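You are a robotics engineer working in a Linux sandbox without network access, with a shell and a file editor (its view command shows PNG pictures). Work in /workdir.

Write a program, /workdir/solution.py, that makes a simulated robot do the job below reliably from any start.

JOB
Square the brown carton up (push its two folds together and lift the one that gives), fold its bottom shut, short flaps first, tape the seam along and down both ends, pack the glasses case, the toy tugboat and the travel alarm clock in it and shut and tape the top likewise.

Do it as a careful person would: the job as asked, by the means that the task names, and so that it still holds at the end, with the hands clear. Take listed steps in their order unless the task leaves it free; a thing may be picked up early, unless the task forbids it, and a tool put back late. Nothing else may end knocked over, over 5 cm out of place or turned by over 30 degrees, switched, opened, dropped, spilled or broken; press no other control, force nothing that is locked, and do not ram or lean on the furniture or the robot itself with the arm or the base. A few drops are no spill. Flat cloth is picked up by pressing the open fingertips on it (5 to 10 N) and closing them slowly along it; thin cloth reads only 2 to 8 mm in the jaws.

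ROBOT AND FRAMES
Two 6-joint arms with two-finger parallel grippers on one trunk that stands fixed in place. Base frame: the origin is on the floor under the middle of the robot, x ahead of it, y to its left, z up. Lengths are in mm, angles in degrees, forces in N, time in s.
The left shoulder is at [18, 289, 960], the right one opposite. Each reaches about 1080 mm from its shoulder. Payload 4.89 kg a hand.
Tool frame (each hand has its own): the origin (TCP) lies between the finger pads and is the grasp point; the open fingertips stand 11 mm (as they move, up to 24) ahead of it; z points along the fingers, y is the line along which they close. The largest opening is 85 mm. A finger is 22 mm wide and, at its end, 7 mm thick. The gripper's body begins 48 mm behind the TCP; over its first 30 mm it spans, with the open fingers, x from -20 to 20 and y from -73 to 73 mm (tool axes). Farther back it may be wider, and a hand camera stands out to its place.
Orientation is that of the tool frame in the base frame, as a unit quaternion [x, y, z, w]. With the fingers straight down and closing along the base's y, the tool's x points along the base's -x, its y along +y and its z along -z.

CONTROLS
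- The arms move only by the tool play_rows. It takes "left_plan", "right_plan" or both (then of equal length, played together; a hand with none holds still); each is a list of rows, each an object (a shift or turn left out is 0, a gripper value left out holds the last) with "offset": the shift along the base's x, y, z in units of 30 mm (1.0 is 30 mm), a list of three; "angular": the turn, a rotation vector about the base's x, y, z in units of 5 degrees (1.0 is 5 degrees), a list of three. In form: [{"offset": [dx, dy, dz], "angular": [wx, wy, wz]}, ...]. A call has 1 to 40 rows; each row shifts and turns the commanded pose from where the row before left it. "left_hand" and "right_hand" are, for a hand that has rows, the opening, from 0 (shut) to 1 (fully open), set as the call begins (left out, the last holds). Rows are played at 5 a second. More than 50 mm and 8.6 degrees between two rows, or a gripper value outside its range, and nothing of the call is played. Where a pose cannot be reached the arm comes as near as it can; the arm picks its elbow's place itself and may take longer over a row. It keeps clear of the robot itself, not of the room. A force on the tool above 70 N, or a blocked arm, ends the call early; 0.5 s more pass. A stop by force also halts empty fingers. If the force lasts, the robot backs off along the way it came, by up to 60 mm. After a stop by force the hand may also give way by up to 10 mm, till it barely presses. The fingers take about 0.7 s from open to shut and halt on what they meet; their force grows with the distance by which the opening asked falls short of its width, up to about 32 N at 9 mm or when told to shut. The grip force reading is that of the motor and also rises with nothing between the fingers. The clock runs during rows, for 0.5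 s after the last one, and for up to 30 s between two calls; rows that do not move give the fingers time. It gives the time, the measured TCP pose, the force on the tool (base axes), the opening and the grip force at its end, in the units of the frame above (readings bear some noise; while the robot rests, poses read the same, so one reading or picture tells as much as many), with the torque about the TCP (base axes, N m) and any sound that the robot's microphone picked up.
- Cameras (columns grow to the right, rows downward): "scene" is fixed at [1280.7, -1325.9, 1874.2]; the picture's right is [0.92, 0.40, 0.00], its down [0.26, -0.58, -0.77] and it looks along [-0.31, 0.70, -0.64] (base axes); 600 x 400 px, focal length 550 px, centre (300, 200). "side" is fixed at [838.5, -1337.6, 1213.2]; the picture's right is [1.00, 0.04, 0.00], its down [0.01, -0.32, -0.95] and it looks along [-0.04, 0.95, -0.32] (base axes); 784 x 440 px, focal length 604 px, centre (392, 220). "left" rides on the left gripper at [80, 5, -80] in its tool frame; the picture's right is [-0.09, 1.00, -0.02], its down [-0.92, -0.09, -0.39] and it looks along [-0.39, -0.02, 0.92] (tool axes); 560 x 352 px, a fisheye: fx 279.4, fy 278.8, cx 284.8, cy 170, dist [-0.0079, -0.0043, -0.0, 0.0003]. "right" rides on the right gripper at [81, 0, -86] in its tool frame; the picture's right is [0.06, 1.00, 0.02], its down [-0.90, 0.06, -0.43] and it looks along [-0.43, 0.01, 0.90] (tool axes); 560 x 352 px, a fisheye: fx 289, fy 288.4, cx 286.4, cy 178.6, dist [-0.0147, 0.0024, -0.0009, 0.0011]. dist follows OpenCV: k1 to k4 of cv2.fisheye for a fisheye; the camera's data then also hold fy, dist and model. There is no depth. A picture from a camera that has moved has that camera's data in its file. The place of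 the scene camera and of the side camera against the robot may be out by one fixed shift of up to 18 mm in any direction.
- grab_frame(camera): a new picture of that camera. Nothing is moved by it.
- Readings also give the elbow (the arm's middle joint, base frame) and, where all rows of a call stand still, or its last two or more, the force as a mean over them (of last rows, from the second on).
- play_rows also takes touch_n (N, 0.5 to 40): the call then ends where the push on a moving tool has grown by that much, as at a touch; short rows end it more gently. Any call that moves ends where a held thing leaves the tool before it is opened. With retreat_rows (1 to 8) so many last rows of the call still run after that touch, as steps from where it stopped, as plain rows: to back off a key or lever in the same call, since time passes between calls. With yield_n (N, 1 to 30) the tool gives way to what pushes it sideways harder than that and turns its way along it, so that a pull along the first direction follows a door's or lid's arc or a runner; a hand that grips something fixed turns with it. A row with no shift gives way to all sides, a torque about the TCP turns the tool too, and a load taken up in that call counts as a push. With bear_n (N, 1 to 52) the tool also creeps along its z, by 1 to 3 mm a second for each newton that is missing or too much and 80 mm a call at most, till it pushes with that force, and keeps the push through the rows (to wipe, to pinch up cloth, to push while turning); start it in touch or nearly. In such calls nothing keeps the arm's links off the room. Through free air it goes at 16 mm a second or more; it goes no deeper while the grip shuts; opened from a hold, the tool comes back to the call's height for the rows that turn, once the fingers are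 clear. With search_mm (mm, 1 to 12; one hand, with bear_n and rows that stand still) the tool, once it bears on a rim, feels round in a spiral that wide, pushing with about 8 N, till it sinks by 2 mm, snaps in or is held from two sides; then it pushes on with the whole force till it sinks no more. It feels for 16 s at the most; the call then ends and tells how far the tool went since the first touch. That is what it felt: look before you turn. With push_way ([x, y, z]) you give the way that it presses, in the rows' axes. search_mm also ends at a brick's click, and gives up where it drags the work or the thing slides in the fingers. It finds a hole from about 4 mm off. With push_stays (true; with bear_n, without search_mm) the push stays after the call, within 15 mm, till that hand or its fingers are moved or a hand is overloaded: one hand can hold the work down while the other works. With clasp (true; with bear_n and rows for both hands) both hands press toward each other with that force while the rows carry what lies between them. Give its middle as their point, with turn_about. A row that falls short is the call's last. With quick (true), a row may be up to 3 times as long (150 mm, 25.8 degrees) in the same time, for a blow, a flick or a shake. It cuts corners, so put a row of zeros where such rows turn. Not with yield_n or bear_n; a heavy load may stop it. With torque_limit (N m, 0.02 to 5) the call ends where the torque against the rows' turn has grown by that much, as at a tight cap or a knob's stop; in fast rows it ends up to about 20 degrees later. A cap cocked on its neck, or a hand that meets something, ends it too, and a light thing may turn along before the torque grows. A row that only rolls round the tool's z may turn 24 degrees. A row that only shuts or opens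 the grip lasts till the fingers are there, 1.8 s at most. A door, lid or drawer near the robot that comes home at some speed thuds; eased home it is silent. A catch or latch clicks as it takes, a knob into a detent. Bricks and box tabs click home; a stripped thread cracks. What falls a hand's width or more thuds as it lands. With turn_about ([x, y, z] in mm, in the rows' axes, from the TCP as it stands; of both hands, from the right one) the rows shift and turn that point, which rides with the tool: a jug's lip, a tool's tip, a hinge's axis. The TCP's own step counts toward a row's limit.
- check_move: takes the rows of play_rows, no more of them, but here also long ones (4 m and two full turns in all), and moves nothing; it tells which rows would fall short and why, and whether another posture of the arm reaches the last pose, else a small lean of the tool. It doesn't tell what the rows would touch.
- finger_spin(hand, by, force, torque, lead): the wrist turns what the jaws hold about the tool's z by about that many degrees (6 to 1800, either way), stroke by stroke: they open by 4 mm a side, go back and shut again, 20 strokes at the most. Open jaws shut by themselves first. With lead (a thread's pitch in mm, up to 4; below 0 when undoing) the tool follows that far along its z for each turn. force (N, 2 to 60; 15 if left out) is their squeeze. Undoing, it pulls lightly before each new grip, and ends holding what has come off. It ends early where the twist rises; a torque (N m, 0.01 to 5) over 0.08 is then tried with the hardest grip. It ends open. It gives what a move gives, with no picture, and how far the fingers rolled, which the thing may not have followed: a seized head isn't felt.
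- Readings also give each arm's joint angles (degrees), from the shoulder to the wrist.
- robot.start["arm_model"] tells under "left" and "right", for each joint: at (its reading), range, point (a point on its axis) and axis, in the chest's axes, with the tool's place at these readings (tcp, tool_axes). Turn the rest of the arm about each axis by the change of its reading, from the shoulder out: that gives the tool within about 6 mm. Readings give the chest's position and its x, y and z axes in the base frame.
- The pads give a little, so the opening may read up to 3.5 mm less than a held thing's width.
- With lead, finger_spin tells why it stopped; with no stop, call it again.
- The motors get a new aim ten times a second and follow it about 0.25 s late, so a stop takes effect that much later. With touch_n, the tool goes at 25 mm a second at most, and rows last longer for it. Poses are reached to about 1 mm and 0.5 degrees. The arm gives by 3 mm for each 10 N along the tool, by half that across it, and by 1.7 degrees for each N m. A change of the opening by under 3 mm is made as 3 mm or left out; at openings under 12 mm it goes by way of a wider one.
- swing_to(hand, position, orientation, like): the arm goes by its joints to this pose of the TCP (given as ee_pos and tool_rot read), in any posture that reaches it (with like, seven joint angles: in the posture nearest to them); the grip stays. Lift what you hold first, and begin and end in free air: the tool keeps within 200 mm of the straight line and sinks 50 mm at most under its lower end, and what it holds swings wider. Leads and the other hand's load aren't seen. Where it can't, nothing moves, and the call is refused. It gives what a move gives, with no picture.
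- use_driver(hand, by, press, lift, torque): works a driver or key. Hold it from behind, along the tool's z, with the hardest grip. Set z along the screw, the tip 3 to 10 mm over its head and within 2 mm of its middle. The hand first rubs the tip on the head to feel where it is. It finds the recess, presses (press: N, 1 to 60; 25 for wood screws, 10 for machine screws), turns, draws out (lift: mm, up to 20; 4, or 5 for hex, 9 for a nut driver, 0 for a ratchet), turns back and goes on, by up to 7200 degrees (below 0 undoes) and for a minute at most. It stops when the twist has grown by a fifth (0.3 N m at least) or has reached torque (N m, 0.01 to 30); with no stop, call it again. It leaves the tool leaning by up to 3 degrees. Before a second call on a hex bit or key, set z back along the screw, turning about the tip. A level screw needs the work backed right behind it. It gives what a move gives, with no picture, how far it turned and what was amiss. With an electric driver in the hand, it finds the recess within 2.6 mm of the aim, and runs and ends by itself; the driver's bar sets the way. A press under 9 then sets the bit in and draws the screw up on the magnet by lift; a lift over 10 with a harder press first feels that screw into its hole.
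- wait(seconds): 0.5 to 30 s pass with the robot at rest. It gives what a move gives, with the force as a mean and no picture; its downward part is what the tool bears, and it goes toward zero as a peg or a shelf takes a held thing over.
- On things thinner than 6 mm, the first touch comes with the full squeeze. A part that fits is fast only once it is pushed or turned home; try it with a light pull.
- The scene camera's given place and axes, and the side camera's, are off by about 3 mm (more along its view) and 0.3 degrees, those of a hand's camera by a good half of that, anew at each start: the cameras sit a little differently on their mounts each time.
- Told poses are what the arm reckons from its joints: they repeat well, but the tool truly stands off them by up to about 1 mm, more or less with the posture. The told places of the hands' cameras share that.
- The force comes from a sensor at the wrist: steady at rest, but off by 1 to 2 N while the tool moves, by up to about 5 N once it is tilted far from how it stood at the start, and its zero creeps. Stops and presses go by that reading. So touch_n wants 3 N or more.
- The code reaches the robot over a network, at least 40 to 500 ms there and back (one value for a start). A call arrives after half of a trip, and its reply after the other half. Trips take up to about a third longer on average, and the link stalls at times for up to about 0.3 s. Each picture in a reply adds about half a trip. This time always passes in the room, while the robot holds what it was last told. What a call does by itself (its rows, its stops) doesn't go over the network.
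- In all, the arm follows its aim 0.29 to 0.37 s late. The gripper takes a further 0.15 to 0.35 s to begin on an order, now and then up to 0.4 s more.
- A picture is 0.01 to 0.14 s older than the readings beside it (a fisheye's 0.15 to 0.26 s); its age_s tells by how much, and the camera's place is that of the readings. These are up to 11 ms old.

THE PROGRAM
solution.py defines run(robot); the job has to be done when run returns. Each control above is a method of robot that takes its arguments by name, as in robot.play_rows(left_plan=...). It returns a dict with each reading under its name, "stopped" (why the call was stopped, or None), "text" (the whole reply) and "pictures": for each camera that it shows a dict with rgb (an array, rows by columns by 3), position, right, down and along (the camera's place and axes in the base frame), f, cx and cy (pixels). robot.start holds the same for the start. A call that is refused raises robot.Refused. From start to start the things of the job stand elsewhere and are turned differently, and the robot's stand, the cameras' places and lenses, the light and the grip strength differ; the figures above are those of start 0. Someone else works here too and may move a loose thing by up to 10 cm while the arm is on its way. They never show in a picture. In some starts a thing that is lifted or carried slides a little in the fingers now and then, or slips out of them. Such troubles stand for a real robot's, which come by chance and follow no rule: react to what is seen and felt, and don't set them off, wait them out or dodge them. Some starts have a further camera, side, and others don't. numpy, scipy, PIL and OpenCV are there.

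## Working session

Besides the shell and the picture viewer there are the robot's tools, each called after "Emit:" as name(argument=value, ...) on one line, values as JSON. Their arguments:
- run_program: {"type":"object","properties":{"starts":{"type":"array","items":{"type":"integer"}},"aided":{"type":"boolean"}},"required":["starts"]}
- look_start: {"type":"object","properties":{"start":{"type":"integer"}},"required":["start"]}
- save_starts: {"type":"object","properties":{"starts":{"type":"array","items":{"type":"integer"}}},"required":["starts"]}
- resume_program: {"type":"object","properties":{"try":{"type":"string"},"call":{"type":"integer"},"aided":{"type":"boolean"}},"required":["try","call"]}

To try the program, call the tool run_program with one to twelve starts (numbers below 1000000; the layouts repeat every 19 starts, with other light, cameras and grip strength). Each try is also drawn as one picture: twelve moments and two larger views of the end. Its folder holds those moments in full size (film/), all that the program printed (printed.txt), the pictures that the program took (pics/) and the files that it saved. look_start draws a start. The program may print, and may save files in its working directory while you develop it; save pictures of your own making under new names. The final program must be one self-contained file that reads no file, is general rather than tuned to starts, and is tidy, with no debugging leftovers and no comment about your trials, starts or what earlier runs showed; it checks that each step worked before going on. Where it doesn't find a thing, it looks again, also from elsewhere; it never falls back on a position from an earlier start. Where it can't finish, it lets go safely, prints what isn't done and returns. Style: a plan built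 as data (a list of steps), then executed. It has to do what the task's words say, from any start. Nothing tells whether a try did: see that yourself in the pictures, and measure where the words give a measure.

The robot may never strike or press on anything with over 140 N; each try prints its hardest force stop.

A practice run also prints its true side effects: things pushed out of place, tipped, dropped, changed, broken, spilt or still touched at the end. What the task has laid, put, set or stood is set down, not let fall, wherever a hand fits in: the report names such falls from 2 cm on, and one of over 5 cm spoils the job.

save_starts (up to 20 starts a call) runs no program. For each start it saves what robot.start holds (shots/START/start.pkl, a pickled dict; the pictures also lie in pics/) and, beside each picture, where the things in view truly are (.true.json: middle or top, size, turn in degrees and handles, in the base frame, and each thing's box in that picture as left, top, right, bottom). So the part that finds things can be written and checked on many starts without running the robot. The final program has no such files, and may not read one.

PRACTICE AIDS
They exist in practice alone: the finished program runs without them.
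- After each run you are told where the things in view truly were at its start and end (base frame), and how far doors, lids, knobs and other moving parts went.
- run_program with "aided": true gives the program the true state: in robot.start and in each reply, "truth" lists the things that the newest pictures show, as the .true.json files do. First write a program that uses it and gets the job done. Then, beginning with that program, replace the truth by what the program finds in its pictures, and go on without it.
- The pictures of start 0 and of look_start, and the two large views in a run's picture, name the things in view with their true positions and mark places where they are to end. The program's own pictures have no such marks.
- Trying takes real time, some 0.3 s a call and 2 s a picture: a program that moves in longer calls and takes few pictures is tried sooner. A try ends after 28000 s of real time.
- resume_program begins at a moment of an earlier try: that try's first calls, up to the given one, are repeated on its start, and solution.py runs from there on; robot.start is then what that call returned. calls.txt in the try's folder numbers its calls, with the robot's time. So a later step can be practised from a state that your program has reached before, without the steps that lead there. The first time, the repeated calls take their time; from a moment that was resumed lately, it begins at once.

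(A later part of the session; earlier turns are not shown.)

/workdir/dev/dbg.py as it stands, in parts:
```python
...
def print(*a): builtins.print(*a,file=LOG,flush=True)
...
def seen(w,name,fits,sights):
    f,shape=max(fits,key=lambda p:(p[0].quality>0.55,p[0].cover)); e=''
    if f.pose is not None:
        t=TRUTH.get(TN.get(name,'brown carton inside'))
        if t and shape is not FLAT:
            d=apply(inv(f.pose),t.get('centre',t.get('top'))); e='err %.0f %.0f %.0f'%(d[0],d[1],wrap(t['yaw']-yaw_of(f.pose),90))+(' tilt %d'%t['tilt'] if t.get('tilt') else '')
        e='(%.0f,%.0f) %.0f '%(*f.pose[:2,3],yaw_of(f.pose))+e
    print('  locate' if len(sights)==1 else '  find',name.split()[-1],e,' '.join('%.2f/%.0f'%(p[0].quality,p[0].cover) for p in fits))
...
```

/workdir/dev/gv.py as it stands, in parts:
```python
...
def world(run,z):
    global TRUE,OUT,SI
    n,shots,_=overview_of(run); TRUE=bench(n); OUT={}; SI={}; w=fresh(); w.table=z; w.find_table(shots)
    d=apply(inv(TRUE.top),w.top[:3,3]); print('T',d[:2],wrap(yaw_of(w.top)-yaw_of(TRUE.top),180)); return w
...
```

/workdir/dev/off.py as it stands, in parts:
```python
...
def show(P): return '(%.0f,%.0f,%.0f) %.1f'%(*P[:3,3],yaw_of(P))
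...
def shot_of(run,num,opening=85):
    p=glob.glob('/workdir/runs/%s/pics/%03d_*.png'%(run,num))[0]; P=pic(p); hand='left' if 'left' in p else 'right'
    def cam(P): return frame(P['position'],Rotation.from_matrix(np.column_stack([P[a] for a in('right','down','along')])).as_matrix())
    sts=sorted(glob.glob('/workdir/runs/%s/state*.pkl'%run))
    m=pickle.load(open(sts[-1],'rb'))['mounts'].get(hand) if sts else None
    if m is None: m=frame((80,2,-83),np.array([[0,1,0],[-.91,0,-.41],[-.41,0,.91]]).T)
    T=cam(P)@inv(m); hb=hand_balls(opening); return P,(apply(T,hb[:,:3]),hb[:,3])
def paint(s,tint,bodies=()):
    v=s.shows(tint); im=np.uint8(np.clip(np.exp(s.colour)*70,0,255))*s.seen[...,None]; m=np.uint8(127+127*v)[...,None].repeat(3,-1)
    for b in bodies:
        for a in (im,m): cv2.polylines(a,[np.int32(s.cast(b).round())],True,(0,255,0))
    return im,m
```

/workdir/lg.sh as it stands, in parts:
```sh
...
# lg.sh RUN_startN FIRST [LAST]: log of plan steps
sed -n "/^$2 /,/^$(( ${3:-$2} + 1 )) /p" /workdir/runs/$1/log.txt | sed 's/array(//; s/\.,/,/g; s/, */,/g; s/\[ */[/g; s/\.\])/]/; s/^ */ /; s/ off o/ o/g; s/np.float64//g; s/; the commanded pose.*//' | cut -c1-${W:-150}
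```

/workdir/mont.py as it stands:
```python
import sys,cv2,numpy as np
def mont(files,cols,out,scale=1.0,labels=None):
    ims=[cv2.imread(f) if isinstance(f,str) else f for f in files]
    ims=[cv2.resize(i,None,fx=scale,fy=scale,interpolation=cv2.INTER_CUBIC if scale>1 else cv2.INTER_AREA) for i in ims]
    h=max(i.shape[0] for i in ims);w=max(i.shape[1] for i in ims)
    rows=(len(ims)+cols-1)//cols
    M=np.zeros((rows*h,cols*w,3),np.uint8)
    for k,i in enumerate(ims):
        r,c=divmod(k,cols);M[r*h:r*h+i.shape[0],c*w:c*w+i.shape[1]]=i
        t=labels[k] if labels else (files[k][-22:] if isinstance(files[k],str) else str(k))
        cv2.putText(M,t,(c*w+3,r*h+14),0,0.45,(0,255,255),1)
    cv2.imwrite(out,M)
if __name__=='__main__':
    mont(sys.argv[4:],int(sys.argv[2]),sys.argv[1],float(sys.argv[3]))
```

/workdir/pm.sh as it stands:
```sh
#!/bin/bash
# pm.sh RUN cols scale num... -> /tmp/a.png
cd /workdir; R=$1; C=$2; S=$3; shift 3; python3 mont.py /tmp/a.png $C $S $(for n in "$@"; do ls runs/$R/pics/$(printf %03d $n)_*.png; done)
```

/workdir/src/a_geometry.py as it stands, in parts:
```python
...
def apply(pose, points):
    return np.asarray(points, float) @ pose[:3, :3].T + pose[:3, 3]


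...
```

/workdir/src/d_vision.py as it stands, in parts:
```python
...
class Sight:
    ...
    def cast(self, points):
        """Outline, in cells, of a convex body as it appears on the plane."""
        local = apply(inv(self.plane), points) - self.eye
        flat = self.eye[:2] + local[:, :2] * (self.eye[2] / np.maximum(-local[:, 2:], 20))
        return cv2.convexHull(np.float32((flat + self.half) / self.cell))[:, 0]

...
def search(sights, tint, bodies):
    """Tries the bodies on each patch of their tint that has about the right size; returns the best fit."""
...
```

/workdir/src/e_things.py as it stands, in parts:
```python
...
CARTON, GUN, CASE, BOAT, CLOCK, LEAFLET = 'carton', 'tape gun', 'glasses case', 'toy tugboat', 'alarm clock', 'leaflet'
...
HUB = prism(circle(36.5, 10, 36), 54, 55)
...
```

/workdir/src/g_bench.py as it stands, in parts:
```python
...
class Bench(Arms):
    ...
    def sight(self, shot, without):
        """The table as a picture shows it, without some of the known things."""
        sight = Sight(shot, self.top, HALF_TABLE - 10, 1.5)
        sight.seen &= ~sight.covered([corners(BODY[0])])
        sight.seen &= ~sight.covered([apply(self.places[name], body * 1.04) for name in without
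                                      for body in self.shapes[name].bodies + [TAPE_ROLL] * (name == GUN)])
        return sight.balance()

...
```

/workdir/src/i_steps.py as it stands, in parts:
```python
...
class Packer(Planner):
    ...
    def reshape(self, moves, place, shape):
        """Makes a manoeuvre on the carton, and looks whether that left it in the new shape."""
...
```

```bash
cd /workdir && sed 's/array(//; s/\.,/,/g; s/, */,/g; s/np.float64//g' runs/061_start217/log.txt | cut -c1-230 | head -120
```

```text
  locate gun (1048,-731) 49 err 1 -5 2 tilt 174 0.28/-8 0.95/7741
  draw tape gun fingering right by (-83,100) to 930
  verify tape gun -0.67
    feel r F[-1.8,1.7,18.2] off[0.0,0.0,-14.9] o0  t1490
    glide r F[0.0,-2.9,19.2] off o0  t1494
    glide r F[-0.2,-0.4,-1.0] off o0  t1496
  locate gun (966,-635) 51 err 3 -3 1 tilt 174 0.00/0 0.98/7888
  aloft [722.  93. 996.] 120 [8.24132468]
  verify tape gun -0.44
  verify tape gun -0.14
    take l F[0.4,0.2,0.3] off o85 g0 | r F[-0.0,-0.5,0.8] off o58 g32  t1538
    glide r F[-0.2,0.0,-4.1] off o58  t1540
  TRUTH ([739.0,72.0,1057.0],119.0,92,[[784.0,-10.0,1040.0]]) goal [ 722.   93. 1108.] [0.87 0.5  0.  ]
    take l F[0.6,-3.8,1.4] off o50 g32 | r F[-0.5,3.6,-1.4] off o58 g32  t1566
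    glide r F[0.1,0.2,3.9] off o85  t1572
  TRUTH ([708.0,119.0,1054.0],-60.0,91,[[661.0,200.0,1037.0]]) goal [ 679.  163. 1040.] [-0. -0. -1.]
    take l F[-0.8,-0.6,0.6] off o50 g32 | r F[1.0,1.3,0.1] off o22 g33  t1609
    glide l F[0.2,0.2,-0.2] off o85  t1615
    land r F[-0.4,0.1,2.5] off o22  t1638
    glide r F[-0.4,-0.0,3.9] off o44  t1643
  locate gun (1012,-591) -144 err 67 8 15 0.64/1077 0.61/5605
  verify tape gun -0.76
  verify tape gun -0.70
    take l F[0.3,0.4,0.1] off o85 g0 | r F[-0.4,-0.2,0.4] off o22 g33  t1682
    glide r F[0.0,0.2,-2.6] off o22  t1684
  verify carton -0.48
    feel l F[1.5,-1.1,15.7] off[0.0,0.0,-6.2] o88  t1712
  gauge 0.1 21.1 q1.00
Could not tape the top: the tape gun sits askew in the hand.
TROUBLE the tape gun sits askew in the hand t1720
  TRUTH ltf=90.0 ftf=90.3 btf=90.3 lw=89.8 bw=90.2 rtf=90.0 rbf=89.7 rw=89.8 case [594.0,-80.0,740.0] -53.0; tugboat [661.0,-43.0,744.0] 131.0; clock [693.0,-140.0,751.0] -141.0; gun [841.0,-272.0,903.0] 84.0; leaflet [1186.0,-176
    land r F[-1.4,-1.3,7.8] off o22  t1746
    glide r F[-0.2,-0.0,4.0] off o44  t1751
  locate carton (635,-69) -51 err 2 -0 1 0.87/23144 0.89/23168
    [426 507 532 539  19  19  12  84 251 228]
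    [21 10  4  3  3  2  1  2  1  1  2  2]
    [333 290 224 161  21  17  46 229 222 158]
    [ 4  5  5  5  5  6  6  7  8  8  6 29]
  locate gun (1016,-588) -145 err 67 8 16 0.65/1301 0.61/5581
  verify tape gun -0.68
  verify tape gun -0.64
    take l F[0.7,-0.1,-0.3] off o85 g0 | r F[-0.7,-0.6,0.4] off o22 g33  t1812
    glide r F[-0.7,-0.7,-3.6] off o22  t1815
  verify carton -0.15
    feel l F[0.8,-0.4,14.3] off[0.0,0.0,-8.2] o88  t1836
  gauge -1.8 22.6 q1.00
Could not tape the top: the tape gun sits askew in the hand.
TROUBLE the tape gun sits askew in the hand t1844
  TRUTH ltf=89.7 ftf=90.0 lw=89.8 btf=90.0 bw=90.2 rtf=89.7 rbf=89.7 rw=89.8 case [590.0,-74.0,740.0] -53.0; clock [689.0,-134.0,751.0] -141.0; gun [833.0,-266.0,906.0] 83.0; leaflet [1186.0,-176.0,849.0] -52.0
    land r F[0.5,-0.9,3.0] off o22  t1872
    glide r F[0.2,0.3,3.7] off o44  t1877
  locate carton (630,-63) -51 err 2 -1 -0 0.87/23192 0.91/23306
    [453 489 526 506  25  22  14  88 257 217]
    [11  5  5  4  4  2  2  2  2  1  3  3]
    [300 271 245 180  20  17  58 237 224 168]
    [ 4  6  6  5  5  6  7  5  7  8  7 23]
  locate gun (1018,-584) -145 err 67 9 16 0.65/1309 0.61/5664
  verify tape gun -0.70
  verify tape gun -0.64
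    take l F[0.5,0.7,0.2] off o85 g0 | r F[0.0,-0.3,0.2] off o22 g33  t1939
    glide r F[-0.1,-0.2,-4.7] off o22  t1942
  verify carton -0.10
    feel l F[1.7,-0.8,14.6] off[0.0,0.0,-7.0] o88  t1961
  gauge -3.0 -1.1 q0.88
    roll r F[5.0,-0.1,-1.2] off[-2.5,-0.0,0.0] o22 ['rip'] t1985
    glide r F[-0.3,-0.8,-0.1] off o22 ['rip'] t1991
    roll r F[0.5,-1.2,7.0] off[-2.5,-0.0,0.7] o22 ['rip'] t2003
    glide l F[-0.4,-0.1,-0.5] off o85 ['rip'] t2007
    feel l F[-0.6,-1.2,13.7] off[0.0,0.0,-3.7] o40 ['rip'] t2024
    roll r F[0.8,-1.4,7.7] off[-2.5,-0.0,-2.3] o22 ['rip'] t2041
    glide r F[-0.3,-2.4,-0.3] off o22 ['rip'] t2049
    roll r F[-6.1,-2.6,0.5] off[-1.8,-0.0,-2.3] o22 ['rip'] t2061
    glide r F[-6.2,-2.3,-1.2] off o22 ['snap,rip,snap'] t2065
    glide r F[-0.3,-2.0,-0.9] off o22 ['snap,rip,snap'] t2067
    glide l F[-0.4,-0.4,-0.6] off o40 ['snap,rip,snap'] t2069
    land r F[0.2,-0.1,2.8] off o22  t2098
    glide r F[-0.2,0.2,3.4] off o44  t2102
  locate carton (631,-66) 129  0.95/21244 0.78/20781
    [37 36 35 33 31 27 23 17  8  2]
    [102 100 101 100 101 101 100  98  97  97  96  95]
    [ 9 13 14 14 12 12 12 10  6  5]
    [80 81 85 84 84 86 86 85 84 85 84 85]
```

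View /workdir/runs/061_start217/film.png

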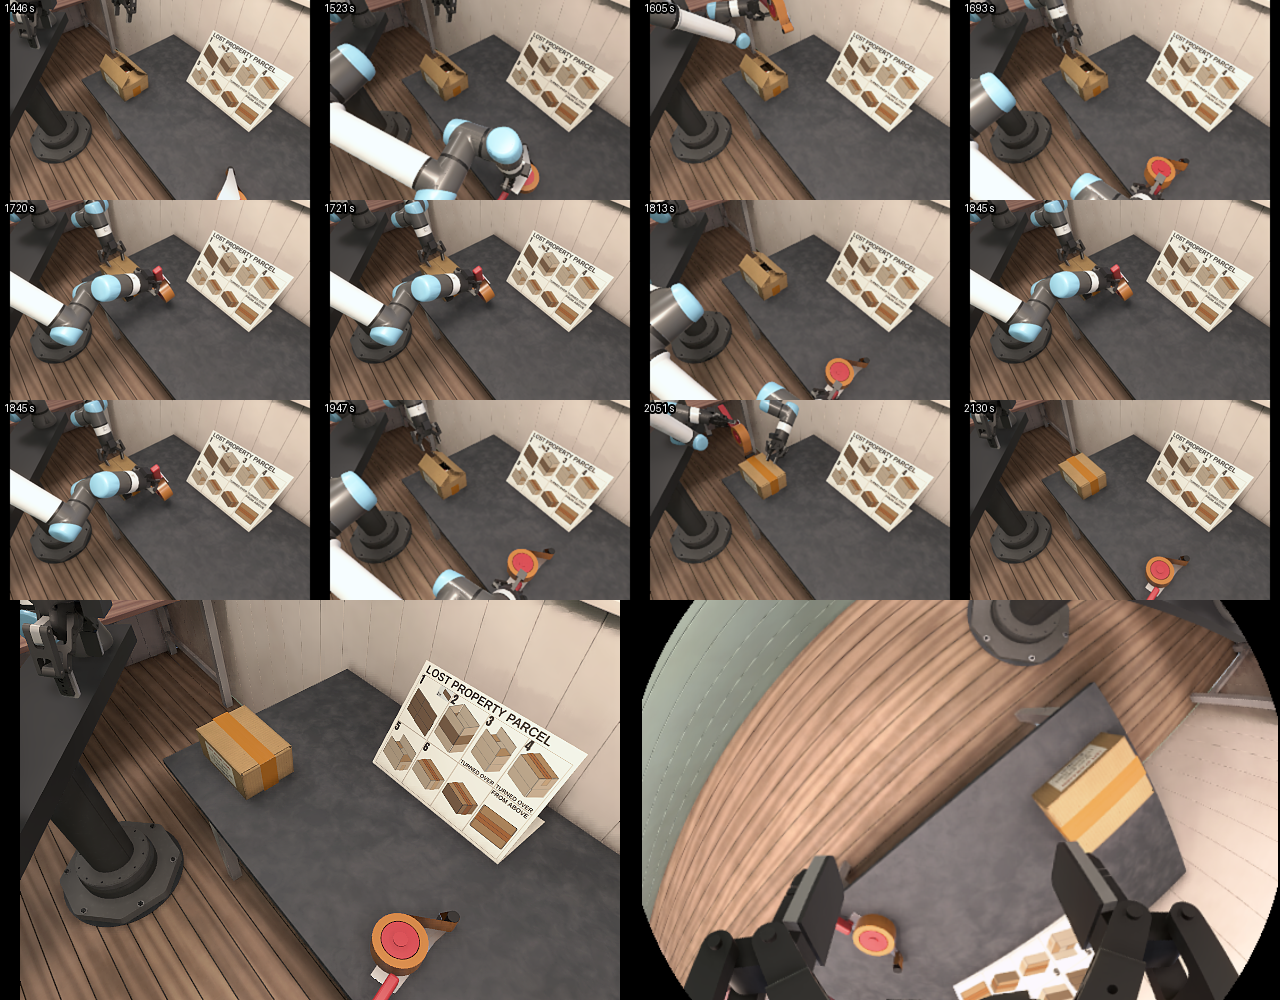

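```bash
cd /workdir && cat src/g_bench.py
```

```text
# ---------------------------------------------------------------- finding the things

class Bench(Arms):
    """The arms together with what they have found out about the table and the things on it."""

    def __init__(self, robot):
        super().__init__(robot)
        self.top = None
        self.places, self.shapes, self.mounts, self.doubts = {}, {}, {}, {}
        self.forms = {shape.name: [each for each in SHAPES if each.name == shape.name] for shape in SHAPES}

    def note(self, name, pose, shape=None):
        self.places[name], self.shapes[name] = pose, shape or self.shapes[name]
        self.things[name] = box_around(pose, self.shapes[name].bounds)
        if name == LEAFLET:
            self.things[name] = box_around(pose @ frame((0, -96, 0)) @ turn(X, -24), ((-210, 210), (0, 170), (0, 295)))

    def shot(self, hand):
        picture = self.robot.grab_frame(camera=hand)['pictures'][hand]
        axes = Rotation.from_matrix(np.column_stack([picture[axis] for axis in ('right', 'down', 'along')])).as_matrix()
        self.mounts[hand] = inv(self.pose(hand)) @ frame(picture['position'], axes)
        return picture, tuple(map(np.concatenate, zip(*[self.balls(each) for each in HANDS])))

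    def sight(self, shot, without):
        """The table as a picture shows it, without some of the known things."""
        sight = Sight(shot, self.top, HALF_TABLE - 10, 1.5)
        sight.seen &= ~sight.covered([corners(BODY[0])])
        sight.seen &= ~sight.covered([apply(self.places[name], body * 1.04) for name in without
                                      for body in self.shapes[name].bodies + [TAPE_ROLL] * (name == GUN)])
        return sight.balance()

    def others(self, name):
        return [other for other in self.places if other != name and other in self.things]

    def on_table(self, points):
        """How far points lie within the table's edges."""
        return (HALF_TABLE - np.abs(apply(inv(self.top), points)[..., :2])).min(-1)

    def rest(self, *hands):
        for hand in hands:
            if distance(self.aim[hand], lookout(hand))[0] > 5:
                self.travel(hand, lookout(hand))

    def make_way(self, hand, poses):
        """Takes the other arm aside if it is near to where a hand is to go."""
        if mutual_gap(self.balls(hand, joints_for(hand, poses)), self.balls(OTHER[hand])).min() < 60:
            self.rest(OTHER[hand])

    def overview(self):
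        """Pictures of the whole table, taken by both hands from high up."""
        shots = []
        for ahead, lean in ((150, 15), (0, -10)):
            self.play({hand: lookout(hand, ahead, lean) for hand in HANDS}, rest=3, grips=dict.fromkeys(HANDS, STROKE))
            shots += [self.shot(hand) for hand in HANDS]
        return shots

    def look(self, box, margin, sides, tilts=(0, 15, 30, 45, 55)):
        """Takes a camera to where it sees all of a box, leaning toward one of the sides, and takes a picture."""
        points, views = corners(box), []
        target = points.mean(0)
        for hand, side in sides.items():
            poses, costs = [], []
            for tilt, around, roll in itertools.product(tilts, range(-50, 51, 25), range(0, 360, 30)):
                toward = apply(turn(Z, around), unit(side * (1, 1, 0)))
                camera = tool_at(target, leaning(toward, tilt), toward) @ turn(Z, roll)
                local = apply(inv(camera), points)
                back = max(((np.abs(local[:, :2]) + margin) / (0.9, 0.42) - local[:, 2:]).max(), 250)
                poses.append(camera @ frame(-Z * back) @ turn(X, -9) @ inv(self.mounts[hand]))
                costs.append(tilt + back / 10 + abs(around) / 3)
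            q = joints_for(hand, np.array(poses))
            for k in np.flatnonzero(joint_room(q) > 6):
                views.append((costs[k] + 0.1 * np.abs(q[k] - self.joints(hand)).max(), hand, poses[k], q[k]))
        for _, hand, pose, q in sorted(views, key=lambda view: view[0]):
            balls, resting = self.balls(hand, q, STROKE), self.balls(OTHER[hand], joints_for(OTHER[hand], lookout(OTHER[hand])))
            if min(own_gap(balls), self.room_gap(balls), mutual_gap(balls, resting)) > 25:
                if box_gap(self.balls(OTHER[hand]), box) < 150:
                    self.rest(OTHER[hand])
                self.make_way(hand, [pose])
                self.travel(hand, pose, STROKE)
                return self.shot(hand)
        raise Trouble('no camera gets the view that is needed')

    def is_taped(self, top):
        """Whether a band of another colour shows along the seam and down each end of the carton."""
        def share(shot, face, length, contrast):
            sight = Sight(shot, face, (length / 2, 60), 1)
            colour = cv2.blur(sight.colour, (5, 1))
            middle, sides = np.median(colour[48:72], 0), np.median(np.vstack([colour[:24], colour[-24:]]), 0)
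            print('   ', (100 * np.linalg.norm(middle - sides, axis=-1))[::int(length / 10)].round().astype(int))  # DEBUG
            return np.mean(np.linalg.norm(middle - sides, axis=-1) > contrast)

        place, shares = self.places[CARTON], []
        for end in (place, place @ turn(Z, 180)):
            edge = box_around(end, ((40, HALF_LENGTH), (-60, 60), (top - 70, top)))
            shot = self.look(edge, 25, dict.fromkeys(HANDS, end[:3, 0]), (45, 55))
            shares += [share(shot, end @ frame((55, 0, top)), 110, 0.04),
                       share(shot, end @ frame((HALF_LENGTH, 0, top - 23)) @ turn(Y, 90), 36, 0.3)]
        return min(shares) > 0.7

    def recognise(self, name, sights, least):
        """Notes where, and in which of its forms, the sights show a thing. Returns whether they do so well enough."""
        def merit(pair):
            (_, quality, cover), usual = pair[0], pair is fits[0]
            return quality > least, quality + 0.15 * usual if name == GUN else cover * (1 + 0.01 * usual)

        fits = [(search(sights, shape.tint, shape.bodies), shape) for shape in self.forms[name]]
        (pose, quality, _), shape = max(fits, key=merit)
        seen(self, name, fits, sights)  # DEBUG
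        if quality <= least:
            return False
        middle = frame(np.mean(shape.bounds, 1))
        ways = [pose, pose @ middle @ turn(Z, 180) @ inv(middle)]
        if shape is FLAT:
            pose = max(ways, key=lambda way: sum(sight.shows('white')[sight.covered([apply(way, LABEL)])].clip(0).sum()
                                                 for sight in sights))
        elif name == CARTON:
            pose = min(ways, key=lambda way: way[1, 0])
        self.note(name, pose, shape)
        return True

    def locate(self, name):
        """Finds a thing anew: where it was, then around there, then anywhere on the table."""
        misses = 0
        for _ in range(6):
            before = self.things[name]
            sides = {hand: shoulder(hand) - before[0][:3, 3] for hand in HANDS}
            if name == CARTON and len(self.shapes[name].bodies) > 1:
                sides = {hand: MIRROR[hand] * before[0][:3, 0] for hand in HANDS}
            shot = self.look(before, 25 + 0.3 * before[1][2] + 60 * (misses % 2), sides)
            if self.recognise(name, [self.sight(shot, self.others(name))], 0.55):
                shift = distance(before[0], self.things[name][0])[0]
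                if shift > 7:
                    self.doubts.pop(name, None)
                if shift < 40:
                    return self.places[name]
            else:
                misses += 1
                if misses % 2 == 0:
                    self.rest(*HANDS)
                    self.find_all(self.overview())
        raise Trouble('the %s is not to be seen as it should be' % name)

    def find_all(self, shots):
        """Looks for every thing in the pictures; returns the names of those it did not find."""
        found = []
        for name in self.forms:
            if self.recognise(name, [self.sight(shot, found) for shot in shots], 0.35):
                found.append(name)
        return [name for name in self.forms if name not in found]

    def bare_spot(self, shots):
        """A spot of the table within easy reach, far from the things and from all that shows a colour."""
        spots = block(range(400, 850, 25), range(-400, 401, 25), [self.table])
        free = [box_gap((spots[:, None], np.zeros(1)), box) for box in self.things.values()] + [self.on_table(spots)]
        for sight in (self.sight(shot, []) for shot in shots):
            coloured = sight.points[cv2.blur(np.ptp(sight.colour, axis=-1) * sight.seen, (7, 7)) > 0.45][::20]
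            free.append(np.linalg.norm(spots[:, None] - coloured, axis=-1).min(-1, initial=110))
        return spots[np.argmax(np.min(free, 0) - 0.1 * np.linalg.norm(spots[:, :2] - AHEAD, axis=1))]

    def feel_table(self, spot):
        """Touches the table with shut fingers, for its exact height."""
        hand = 'left' if spot[1] > 0 else 'right'
        self.travel(hand, tool_at(spot + 35 * Z, Z, -X, (0, 0, fingertip(0))), 0)
        if not self.shift({hand: -110 * Z}, step=3, touch_n=4):
            raise Trouble('the table is not where it seems to be')
        self.shift({hand: 6 * Z}, rest=3)
        self.press({hand: -Z}, 8, 3.3, self.forces())
        self.table = self.pose(hand)[2, 3] - fingertip(0)
        self.shift({hand: 60 * Z})
        self.rest(hand)

    def find_table(self, shots):
        self.top, self.places, self.things = table_pose(shots, self.table), {}, {}
        missing = self.find_all(shots)
        marker = self.places[LEAFLET][:3, 3] if LEAFLET in self.places else 2 * self.top[:3, 3]
        side = np.sign(apply(inv(self.top), marker)[1])
        self.things['wall'] = (self.top @ frame((0, side * (HALF_TABLE[1] + 200), 0)), np.array([2500, 200, 2000]))
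        return missing


def lookout(hand, ahead=0, lean=-10):
    return tool_at((520 + ahead, 230 if hand == 'left' else -400, 1250), leaning(-X, lean), -X)
```

```bash
cd /workdir && cat src/d_vision.py; cat dev/gv.py; ls runs/061_start217/pics/*.png | sed 's/.*\///' | tr '\n' ' '
```

```text
# ---------------------------------------------------------------- seeing

AHEAD = (700, 0)
HALF_TABLE = np.array([600, 350])
Fit = collections.namedtuple('Fit', 'pose quality cover')


def prism(outline, low, high):
    return np.array([(x, y, z) for x, y in outline for z in (low, high)], float)


def block(*spans):
    return np.array(list(itertools.product(*spans)), float)


def circle(x, y, radius):
    return [(x + radius * cos(a), y + radius * sin(a)) for a in range(0, 360, 20)]


def corners(box):
    return apply(box[0], block(*[(-h, h) for h in box[1]]))


class Sight:
    """A hand camera's picture, cast onto a rectangle of a plane and divided into cells."""

    def __init__(self, shot, plane, half, cell=2.0):
        picture, (centres, radii) = shot
        self.plane, self.half, self.cell = plane, np.array(half[:2], float), cell
        self.eye = apply(inv(plane), picture['position'])
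        u, v = np.meshgrid(*[np.arange(-h, h, cell, dtype=np.float32) for h in self.half])
        self.points = apply(plane, np.stack([u, v, 0 * u], -1))
        rays = self.points - picture['position']
        rays /= np.linalg.norm(rays, axis=-1, keepdims=True)
        x, y, z = (rays @ picture[axis] for axis in ('right', 'down', 'along'))
        angle = np.arctan2(np.hypot(x, y), z)
        scale = angle * np.polyval([*picture['dist'][::-1], 1], angle ** 2) / (np.hypot(x, y) + 1e-9)
        column = np.float32(picture['cx'] - 0.5 + picture['f'] * scale * x)
        row = np.float32(picture['cy'] - 0.5 + picture['fy'] * scale * y)
        height, width = picture['rgb'].shape[:2]
        self.seen = (angle < 0.93) & (column > 1) & (column < width - 2) & (row > 1) & (row < height - 2)
        self.colour = np.log(cv2.remap(np.float32(picture['rgb']), column, row, cv2.INTER_LINEAR) + 4)
        toward = centres - picture['position']
        tangent = (toward ** 2).sum(-1) - radii ** 2
        behind = (rays[::3, ::3] @ toward[tangent > 0].T > np.sqrt(tangent[tangent > 0])).any(-1)
        self.seen &= cv2.resize(np.uint8(behind), self.seen.shape[::-1]) == 0

    def cast(self, points):
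        """Outline, in cells, of a convex body as it appears on the plane."""
        local = apply(inv(self.plane), points) - self.eye
        flat = self.eye[:2] + local[:, :2] * (self.eye[2] / np.maximum(-local[:, 2:], 20))
        return cv2.convexHull(np.float32((flat + self.half) / self.cell))[:, 0]

    def covered(self, bodies):
        return filled(map(self.cast, bodies), self.seen.shape)

    def balance(self, where=True):
        """Takes the table's grey, as it appears in `where`, for neutral."""
        dull = self.seen & where & (np.ptp(self.colour, axis=-1) < 0.33)
        if dull.sum() > 200:
            grey = np.median(self.colour[dull], 0)
            near = dull & (np.ptp(self.colour - grey, axis=-1) < 0.12) & (np.abs(self.colour - grey)[..., 1] < 0.35)
            self.colour = self.colour - (np.median(self.colour[near], 0) if near.any() else grey)
        return self

    def shows(self, tint):
        """For each cell, from -1 (surely not of this tint) over 0 (unseen, or white) to 1 (surely so)."""
        r, g, b = np.moveaxis(self.colour, -1, 0)
        white = np.minimum(b - 0.35, 0.25 - np.abs(r - b))
        margin = {'blue': lambda: b - r - 0.22,
                  'red': lambda: np.minimum(r - 2 * g + b - 0.15, r - g - 0.33),
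                  'yellow': lambda: np.minimum(g - b - 0.25, 2 * g - r - b - 0.2),
                  'brown': lambda: np.minimum(r - b - 0.2, 0.5 - r + g),
                  'white': lambda: white,
                  'warm or bright': lambda: np.maximum(r - b - 0.3, g - 0.3),
                  'printed': lambda: cv2.morphologyEx(cv2.medianBlur(white * self.seen, 3), cv2.MORPH_CLOSE, np.ones((81, 81))),
                  'grey': lambda: np.minimum(2 * (0.12 - np.ptp(self.colour, axis=-1)), 0.3 - g)}[tint]()
        return np.float32(np.clip(margin / 0.1, np.clip(white / 0.1, -1, 0), 1) * self.seen)


def filled(outlines, shape):
    mask = np.zeros(shape, np.uint8)
    for outline in outlines:
        cv2.fillConvexPoly(mask, np.int32(16 * outline), 1, shift=4)
    return mask > 0


def enclosed(values, outlines):
    """Sum of a map within the union of convex outlines."""
    points = np.vstack(outlines)
    low, high = np.clip([points.min(0) - 1, points.max(0) + 2], 0, values.shape[::-1]).astype(int)
    window = values[low[1]:high[1], low[0]:high[0]]
    return float(window[filled([outline - low for outline in outlines], window.shape)].sum()) if window.size else 0


def fit(sights, tint, bodies, guesses, posed):
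    """Finds the pose, posed(x, y, angle), in which convex bodies cover their tint best."""
    def pose_of(p):
        return posed(p[0], p[1], math.degrees(p[2] / size))

    def cost(p):
        there = [apply(pose_of(p), body) for body in bodies]
        return -sum(enclosed(values, [sight.cast(body) for body in there]) for sight, values in zip(sights, maps))

    def descend(p, reach, within):
        simplex = np.vstack([p, p + reach * np.eye(3)])
        return minimize(cost, p, method='Nelder-Mead', options={'initial_simplex': simplex, 'xatol': within, 'fatol': 1e9}).x

    size = np.abs(np.vstack(bodies)[:, :2]).max()
    maps = [cv2.GaussianBlur(sight.shows(tint), (0, 0), min(size / 30, 4)) for sight in sights]
    starts = sorted((np.array([x, y, math.radians(yaw) * size]) for x, y, yaw in guesses), key=cost)[:4]
    best = descend(min((descend(p, size / 5, 2) for p in starts), key=cost), 3, 0.1)
    return Fit(pose_of(best), likeness(sights, tint, bodies, pose_of(best)), -cost(best))


def likeness(sights, tint, bodies, pose):
    """From 0 to 1: how much of the bodies' outline is seen, with their tint within it and none without."""
    inside, outside, rim = [], [], 0
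    for sight in sights:
        values = sight.shows(tint)
        mask, brush = np.uint8(sight.covered([apply(pose, body) for body in bodies])), np.ones((3, 3), np.uint8)
        inner = cv2.erode(mask, brush, iterations=2) > cv2.erode(mask, brush, iterations=5)
        outer = cv2.dilate(mask, brush, iterations=5) > cv2.dilate(mask, brush, iterations=2)
        inside += list(values[inner & (values != 0)] > 0)
        outside += list(values[outer & sight.seen] <= 0)
        rim = max(rim, np.count_nonzero(values[inner]) / max(inner.sum(), 1))
    return np.mean(inside or 0) * np.mean(outside or 0) * math.sqrt(rim)


def doubt(sights, tint, bodies):
    """From -1 to 1: how much better bodies would cover their tint if they lay a finger's width aside, or nowhere."""
    def gain(others):
        changes = np.concatenate([(values * (sight.covered(others) * 1 - mask)).ravel()
                                  for sight, values, mask in zip(sights, maps, masks)])
        return changes.sum() / (np.abs(changes).sum() + 60)

    maps, masks = [sight.shows(tint) for sight in sights], [sight.covered(bodies) for sight in sights]
    return max([gain([])] + [gain([body + (x, y, 0) for body in bodies]) for x, y in circle(0, 0, 18)[::2]])


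def search(sights, tint, bodies):
    """Tries the bodies on each patch of their tint that has about the right size; returns the best fit."""
    middle = (bodies[-1].min(0) + bodies[-1].max(0)) / 2
    footprint = sum(cv2.contourArea(cv2.convexHull(np.float32(body[:, :2]))) for body in bodies)
    spots = []
    for sight in sights:
        solid = cv2.morphologyEx(np.uint8(sight.shows(tint) > 0), cv2.MORPH_OPEN, np.ones((3, 3), np.uint8))
        _, _, stats, centres = cv2.connectedComponentsWithStats(solid)
        for area, centre in zip(stats[1:, 4] * sight.cell ** 2, centres[1:] * sight.cell - sight.half):
            spot = centre + (sight.eye[:2] - centre) * middle[2] / sight.eye[2]
            if 0.08 < area / footprint < 6 and all(np.linalg.norm(spot - other) > 25 for other in spots):
                spots.append(spot)
    fits = [fit(sights, tint, bodies, [(*(spot - apply(turn(Z, yaw), middle)[:2]), yaw) for yaw in range(0, 360, 8)],
                lambda x, y, yaw: sights[0].plane @ placed(x, y, 0, yaw)) for spot in spots]
    fits = [each for each in fits if np.all(np.abs(apply(inv(sights[0].plane) @ each.pose, middle)[:2]) < sights[0].half)]
    return max(fits, key=lambda each: each.quality ** 3 * each.cover, default=Fit(None, 0, 0))


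def table_level(shots):
    """Height of the level plane on which the pictures agree best about the outline of the flat carton."""
    def outline(shot, z):
        sight, brush = Sight(shot, frame((*AHEAD, z)), (450, 600), 6), np.ones((15, 15), np.uint8)
        sight.balance(np.linalg.norm(sight.points[..., :2] - AHEAD, axis=-1) < 250)
        brown = cv2.morphologyEx(np.float32(sight.shows('brown') > 0), cv2.MORPH_OPEN, brush)
        return np.dstack(np.gradient(cv2.GaussianBlur(brown, (0, 0), 2))), cv2.erode(np.uint8(sight.seen), brush) > 0

    def agreement(z):
        pairs = itertools.combinations([outline(shot, z) for shot in shots], 2)
        one, two = np.hstack([(a[in_a & in_b], b[in_a & in_b]) for (a, in_a), (b, in_b) in pairs])
        return (one * two).sum() / math.sqrt((one ** 2).sum() * (two ** 2).sum() + 1)

    rough = max(range(620, 840, 15), key=agreement)
    return float(max(range(rough - 9, rough + 10, 3), key=agreement))


def table_pose(shots, level):
    """Pose of the table-sized rectangle that holds the most grey and has the sharpest edges."""
    def rectangle(yaw):
        grey, sharp = (cv2.warpAffine(m, cv2.getRotationMatrix2D((200, 200), yaw, 1), (400, 400)) for m in (votes, edges))
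        columns, rows = (2 * HALF_TABLE // 5 + 1).tolist()
        score = cv2.boxFilter(grey, -1, (columns, rows), normalize=False, borderType=cv2.BORDER_CONSTANT)
        for (axis, reach, line), side in itertools.product(((1, columns // 2, (1, rows)), (0, rows // 2, (columns, 1))), (-1, 1)):
            rim = sharp * (np.roll(grey, 3 * side, axis) > 0)
            score += 3 * np.roll(cv2.boxFilter(rim, -1, line, normalize=False), -reach * side, axis)
        _, most, _, (column, row) = cv2.minMaxLoc(score)
        return most, plane @ turn(Z, yaw) @ frame((5 * column - 1000, 5 * row - 1000, 0))

    plane = frame((*AHEAD, level))
    sights = [Sight(shot, plane, (1000, 1000), 5) for shot in shots]
    for sight in sights:
        sight.seen &= ~sight.covered([corners(BODY[0])])
        sight.balance(np.linalg.norm(sight.points[..., :2] - AHEAD, axis=-1) < 250)
    agreed, seen = sum(sight.shows('grey') > 0 for sight in sights), sum(sight.seen * 1 for sight in sights)
    votes = np.float32(np.where(agreed > 0.6 * seen, np.minimum(seen, 2) / 2, np.where(seen > 0, -0.4, -0.05)))
    edges = np.float32(sum(np.tanh(8 * np.sqrt(np.square(np.gradient(sight.colour, axis=(0, 1))).sum((0, 3)))) * sight.seen
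                           for sight in sights))
    return max((rectangle(yaw) for yaw in np.arange(0, 180, 0.5)), key=lambda found: found[0])[1]
"""gun fit on given pictures of a run: gv.py RUN z num..."""
exec(open('/workdir/dev/vis3.py').read().split("for a in sys.argv")[0])
def world(run,z):
    global TRUE,OUT,SI
    n,shots,_=overview_of(run); TRUE=bench(n); OUT={}; SI={}; w=fresh(); w.table=z; w.find_table(shots)
    d=apply(inv(TRUE.top),w.top[:3,3]); print('T',d[:2],wrap(yaw_of(w.top)-yaw_of(TRUE.top),180)); return w
if __name__=='__main__':
    run=sys.argv[1]; w=world(run,float(sys.argv[2])); ims=[]
    for num in sys.argv[3:]:
        s=w.sight(shot_of(run,int(num)),[]); fs=[(search([s],sh.tint,sh.bodies),sh) for sh in w.forms[GUN]]
        print(num,['%s q%.2f c%.0f'%(show(f.pose) if f.pose is not None else None,f.quality,f.cover) for f,_ in fs]); f,sh=max(fs,key=lambda p:p[0].quality)
        im=np.vstack(paint(s,sh.tint,[apply(f.pose,b) for b in sh.bodies])).reshape(2,*s.seen.shape,3)
        c=np.int32(s.cast(apply(f.pose,HUB)).mean(0)); im=np.pad(im,((0,0),(150,150),(150,150),(0,0)))[:,c[1]:c[1]+300,c[0]:c[0]+300]
        ims.append(np.vstack(im))
    Image.fromarray(np.hstack(ims)).save('/tmp/a.png')
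546_left.png 548_left.png 549_right.png 551_right.png 555_right.png 568_right.png 573_right.png 575_right.png 583_left.png 594_right.png 609_right.png 613_right.png 615_right.png 622_left.png 634_right.png 635_scene.png 636_scene.png 649_right.png 651_right.png 653_right.png 656_right.png 660_right.png 662_right.png 668_left.png 679_right.png 680_scene.png 681_scene.png 695_right.png 697_right.png 699_right.png 702_right.png 706_right.png 708_right.png 714_left.png 724_right.png 778_left.png 780_right.png 783_right.png 
```

```bash
cd /workdir && cat > tmp/gv2.py <<'E'
import sys; A=sys.argv[1:]; __name__='x'
exec(open('/workdir/dev/gv.py').read())
w=world(A[0],float(A[1])); run=A[2]; ims=[]
for num in A[3:]:
    s=w.sight(shot_of(run,int(num)),[]); fs=[(search([s],sh.tint,sh.bodies),sh) for sh in w.forms[GUN]]
    print(num,['%s q%.2f c%.0f'%(show(f.pose) if f.pose is not None else None,f.quality,f.cover) for f,_ in fs]); f,sh=max(fs,key=lambda p:p[0].quality)
    im=np.vstack(paint(s,sh.tint,[apply(f.pose,b) for b in sh.bodies])).reshape(2,*s.seen.shape,3)
    c=np.int32(s.cast(apply(f.pose,HUB)).mean(0)); im=np.pad(im,((0,0),(150,150),(150,150),(0,0)))[:,c[1]:c[1]+300,c[0]:c[0]+300]
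    ims.append(np.vstack(im))
Image.fromarray(np.hstack(ims)).save('/tmp/b.png')
E
python3 tmp/gv2.py 059_start217 716.5 061_start217 609 656 702; ./pm.sh 061_start217 3 0.8 609 613 615 634 679 724
```

```text
T [ 0. -5.] 0.0
609 ['(963,-636,716) 51.4 q0.64 c1076', '(1013,-591,716) -144.4 q0.61 c5631']
656 ['(967,-632,716) 51.5 q0.65 c1299', '(1016,-587,716) -144.6 q0.61 c5610']
702 ['(968,-629,716) 51.4 q0.64 c1305', '(1017,-585,716) -144.7 q0.61 c5675']
```

View /tmp/b.png

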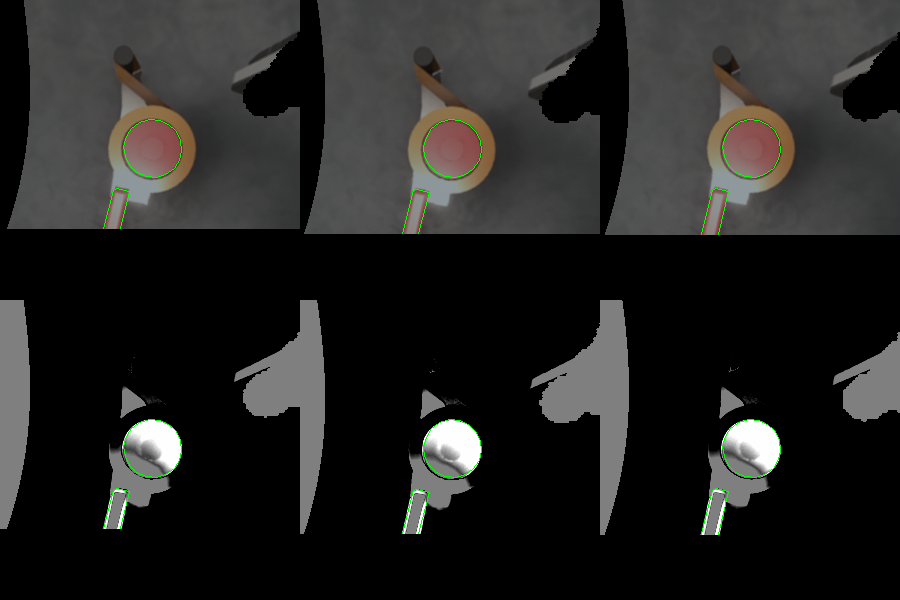

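View /tmp/a.png

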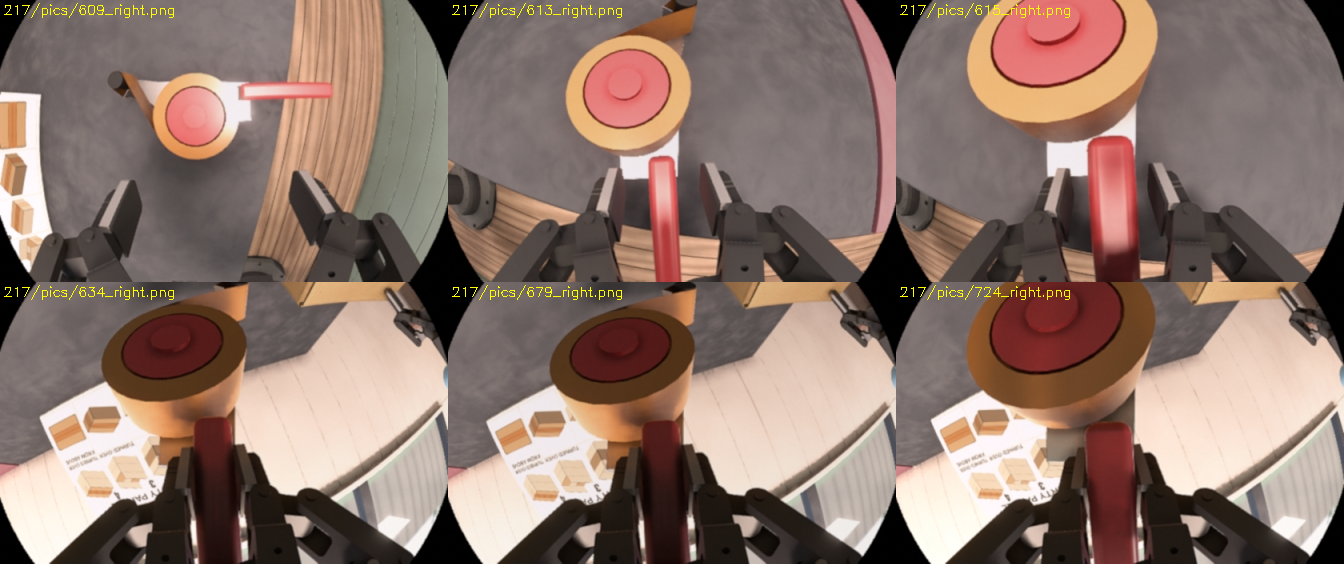

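```bash
cd /workdir && cat dev/vis3.py; wc -l tmp/sets.txt; head -c 400 tmp/sets.txt; grep -h "gun" runs/060_start217/log.txt | grep -E "locate|find" | head
```

```text
"""survey test on all overview sets: level, outline, things. args: data numbers or run names; I=1 draws"""
exec(open('/workdir/dev/off.py').read())
import os
def seen(w,name,fits,sights):
    f,shape=max(fits,key=lambda p:(p[0].quality>0.35,p[0].cover)); T=TRUE.places[name]; k=[p[1] is shape for p in fits].index(True); SI[name]=sights
    e=(999,0) if f.pose is None else (np.linalg.norm((f.pose-T)[:2,3]),wrap(yaw_of(f.pose)-yaw_of(T),180))
    OUT[name]='%s%s %.2f %.0f/%.0f'%(name.split()[-1][:4],'*'*k,f.quality,*e) if f.quality<0.62 or e[0]>10 or abs(e[1])>8 else '.'
def overview_of(a):
    if a.isdigit():
        D=pickle.load(open('/workdir/data/%s.pkl'%a,'rb')); n=int(a)%19; shots=[]
        for tag,cam,p,t,aim,op in D:
            if tag in('down','ahead') and cam in HANDS:
                B=[arm_balls(d[1],joints_for(d[1],d[4]),hand_balls(85)) for d in D if d[0]==tag and d[1] in HANDS]; shots.append((tag,(p,tuple(map(np.concatenate,zip(*B))))))
        z=[x for d in D for x in (d[3].get('things',d[3]) if isinstance(d[3],dict) else d[3]) if x['name']=='glasses case'][0]['centre'][2]-16
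        return n,[s for t,s in sorted(shots,key=lambda s:s[0])],z
    n=int(a.split('start')[1])%19; files=[p for p in sorted(glob.glob('/workdir/runs/%s/pics/*t.png'%a)) if '000_' not in p][:4]; shots=[]
    for k,p in enumerate(files):
        B=[arm_balls(h,joints_for(h,lookout(h,*[(150,15),(0,-10)][k//2])),hand_balls(85)) for h in HANDS]; shots.append((pic(p),tuple(map(np.concatenate,zip(*B)))))
    try: z=pickle.load(open('/workdir/runs/%s/state01.pkl'%a,'rb'))['table']
    except Exception: z=718
    return n,shots,z
for a in sys.argv[1:]:
    n,shots,z=overview_of(a); TRUE=bench(n); lv=table_level(shots); line='%s dz%+.0f'%(a,lv-z)
    for level in ([lv] if os.environ.get('L') else [z]):
        w=fresh(); w.table=level; OUT={}; SI={}; w.find_table(shots)
        d=apply(inv(TRUE.top),w.top[:3,3]); line+=' | T %.0f,%.0f %.0f '%(d[0],d[1],wrap(yaw_of(w.top)-yaw_of(TRUE.top),180))+' '.join(OUT.values())
    print(line,flush=True)
    if os.environ.get('I'):
        name={'l':LEAFLET,'c':CARTON}[os.environ['I']]; sh=w.shapes[name]
        im=np.hstack([np.vstack(paint(s,sh.tint,[apply(w.places[name],b) for b in sh.bodies] if name in w.places else [])) for s in SI[name]]); Image.fromarray(cv2.resize(im,None,fx=.42,fy=.42,interpolation=cv2.INTER_AREA)).save('/tmp/a.png')
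1 tmp/sets.txt
050_start12 050_start18 050_start3 050_start4 050_start5 050_start13 050_start10 050_start14 049_start1 049_start6 049_start8 046_start2 046_start9 040_start0 7 95 96 97 98 99 100 101 103 104 105 106 107 108 109 110 111 112 113 051_start3 051_start11 051_start12 051_start14 051_start16 051_start18 052_start7 057_start11 057_start16 057_start17 057_start7 058_start200 058_start201 058_start202 058_  locate gun (1048,-730) 50 err 1 -5 1 tilt 174 0.30/11 0.95/7757
  locate gun (966,-635) 51 err 3 -4 1 tilt 174 0.00/0 0.97/7897
  locate gun (962,-641) 51 err 3 -4 1 tilt 174 0.00/0 0.98/7726
  locate gun (960,-647) 57 err 3 -4 1 tilt 174 0.00/0 0.97/7641
  locate gun  0.00/0 0.00/0
  locate gun  0.00/0 0.00/0
  find gun (660,-57) 146  0.00/0 0.17/33403
  locate gun  0.00/0 0.00/0
  locate gun  0.00/0 0.00/0
  find gun (660,-56) 146  0.00/0 0.17/33327
```

```bash
cd /workdir && python3 - <<'E'
import sys; sys.path.insert(0,'dev'); from ed import sub
sub('dev/vis3.py',("""    f,shape=max(fits,key=lambda p:(p[0].quality>0.35,p[0].cover)); T=""","""    f,shape=fits[0] if name==GUN else max(fits,key=lambda p:(p[0].quality>0.35,p[0].cover)); T="""),
("""def overview_of(a):""","""    if name==GUN: OUT['g']='G%.2f/%.2f'%tuple(p[0].quality for p in fits)
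def overview_of(a):"""))
E
wc -w tmp/sets.txt; cat tmp/sets.txt | tr ' ' '\n' | tail -15 | tr '\n' ' '; nproc; time (cat tmp/sets.txt | OMP_NUM_THREADS=1 timeout 570 xargs -n35 -P2 python3 dev/vis3.py > tmp/vis3.out); cat tmp/vis3.out
```

```text
56 tmp/sets.txt
057_start17 057_start7 058_start200 058_start201 058_start202 058_start203 058_start204 058_start205 058_start206 058_start207 058_start208 058_start209 058_start210 058_start211  2
051_start12 dz+1 | T -5,3 0 . . G0.87/0.44 . . . .
050_start12 dz+1 | T -5,3 0 . . G0.87/0.44 . . . .
050_start18 dz-1 | T 4,7 0 . . G0.90/0.54 . . . .
051_start14 dz+4 | T -0,1 0 . . G0.78/0.52 . . . .
050_start3 dz+7 | T -0,2 0 . . G0.73/0.52 . . . .
051_start16 dz-2 | T 1,-1 -0 leaf* 0.86 11/-0 . G0.92/0.50 . . . cloc 0.77 1/9
050_start4 dz-2 | T 10,-2 0 leaf* 0.60 5/-1 . G0.99/0.46 . case 0.59 6/1 . .
051_start18 dz+2 | T 4,7 0 . . G0.90/0.56 . . . .
050_start5 dz+6 | T 0,3 0 . . G0.90/0.52 . . . .
052_start7 dz+8 | T 0,2 0 . . G0.70/0.62 . . . .
050_start13 dz-2 | T -5,-5 0 . . G0.99/0.56 . . . .
057_start11 dz-8 | T 0,-0 0 . . G0.85/0.51 . . . .
057_start16 dz+4 | T 1,-1 -0 leaf* 0.84 11/-0 . G0.92/0.50 . . . cloc 0.77 1/9
050_start10 dz+2 | T 5,2 0 . . G0.88/0.50 . . . .
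057_start17 dz+1 | T -5,-8 0 . . G0.88/0.54 . . . .
050_start14 dz+7 | T -0,1 0 . . G0.78/0.52 . . . .
057_start7 dz+14 | T 0,2 0 . . G0.71/0.62 . . . .
049_start1 dz-10 | T -0,-5 0 . gun 0.61 4/3 G0.61/0.47 . . tugb 0.60 9/-2 .
058_start200 dz+1 | T 5,-3 0 . . G0.91/0.56 . . . .
049_start6 dz+3 | T 0,2 0 . . G0.80/0.56 . . . .
058_start201 dz-3 | T -2,1 0 . . G0.95/0.53 . . . .
049_start8 dz+0 | T 0,-5 0 . . G0.94/0.49 . . . .
058_start202 dz+12 | T -5,-1 -0 . . G0.78/0.44 . . . .
046_start2 dz-0 | T -5,0 0 . . G0.84/0.49 . . . .
058_start203 dz+5 | T -6,2 -0 . . G1.00/0.56 . . . .
046_start9 dz+5 | T -4,-2 -0 leaf* 0.60 9/1 . G0.76/0.62 . . . .
058_start204 dz+1 | T 0,0 1 . . G0.76/0.51 . . . .
040_start0 dz-3 | T 5,0 0 . . G0.77/0.52 . . . .
058_start205 dz+6 | T 0,2 0 . . G0.92/0.69 . . . .
7 dz+8 | T 0,2 0 . . G0.76/0.61 . . . .
058_start206 dz+5 | T 0,2 0 . . G0.94/0.51 cart 0.62 3/0 . . .
95 dz+2 | T 0,0 0 . . G0.86/0.54 . . tugb 0.69 11/1 .
058_start207 dz-2 | T -4,-0 -0 . . G0.66/0.51 . . tugb 0.67 11/6 .
96 dz+4 | T 5,0 0 . . G0.79/0.48 . . . .
058_start208 dz-5 | T 0,5 0 . . G0.79/0.56 . . . .
97 dz+3 | T -5,5 0 . . G0.78/0.49 . . . .
058_start209 dz-7 | T 5,0 0 . . G0.94/0.50 . . . .
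98 dz+6 | T -0,1 0 . . G0.81/0.42 . . . .
058_start210 dz-1 | T -5,-5 0 . . G0.75/0.50 . . . .
99 dz-3 | T 5,-2 0 leaf* 0.56 3/-2 . G0.99/0.50 . . . .
100 dz-1 | T 0,3 0 . . G0.92/0.52 . . . .
058_start211 dz+8 | T -0,5 0 . . G0.89/0.45 . . . .
101 dz+6 | T -5,2 0 . . G0.69/0.52 . . . .
103 dz+5 | T -1,-1 0 . . G0.71/0.49 . . . .
104 dz-1 | T -0,0 0 . . G0.92/0.56 . . . .
105 dz-8 | T -6,-0 0 leaf 0.60 3/-1 . G0.72/0.53 . . . .
106 dz+0 | T 0,-0 0 . . G0.93/0.50 . . . .
107 dz+4 | T -5,-1 -0 . . G0.86/0.46 . . . .
108 dz+7 | T 0,-0 0 . . G0.98/0.56 . . . .
109 dz+1 | T -0,5 1 . . G0.67/0.50 . . . .
110 dz+8 | T -3,-0 -0 . . G0.96/0.69 . . . .
111 dz-2 | T 0,2 0 . . G0.74/0.49 . . . .
112 dz-2 | T 1,-0 -0 . . G0.81/0.54 . . . .
113 dz+7 | T 1,-2 -0 . . G0.82/0.54 . . . .
051_start3 dz+7 | T -0,2 0 . . G0.70/0.51 . . . .
051_start11 dz-12 | T 0,-0 0 . . G0.85/0.53 . . . .
real	6m33.727s
user	10m14.609s
sys	0m6.816s
```

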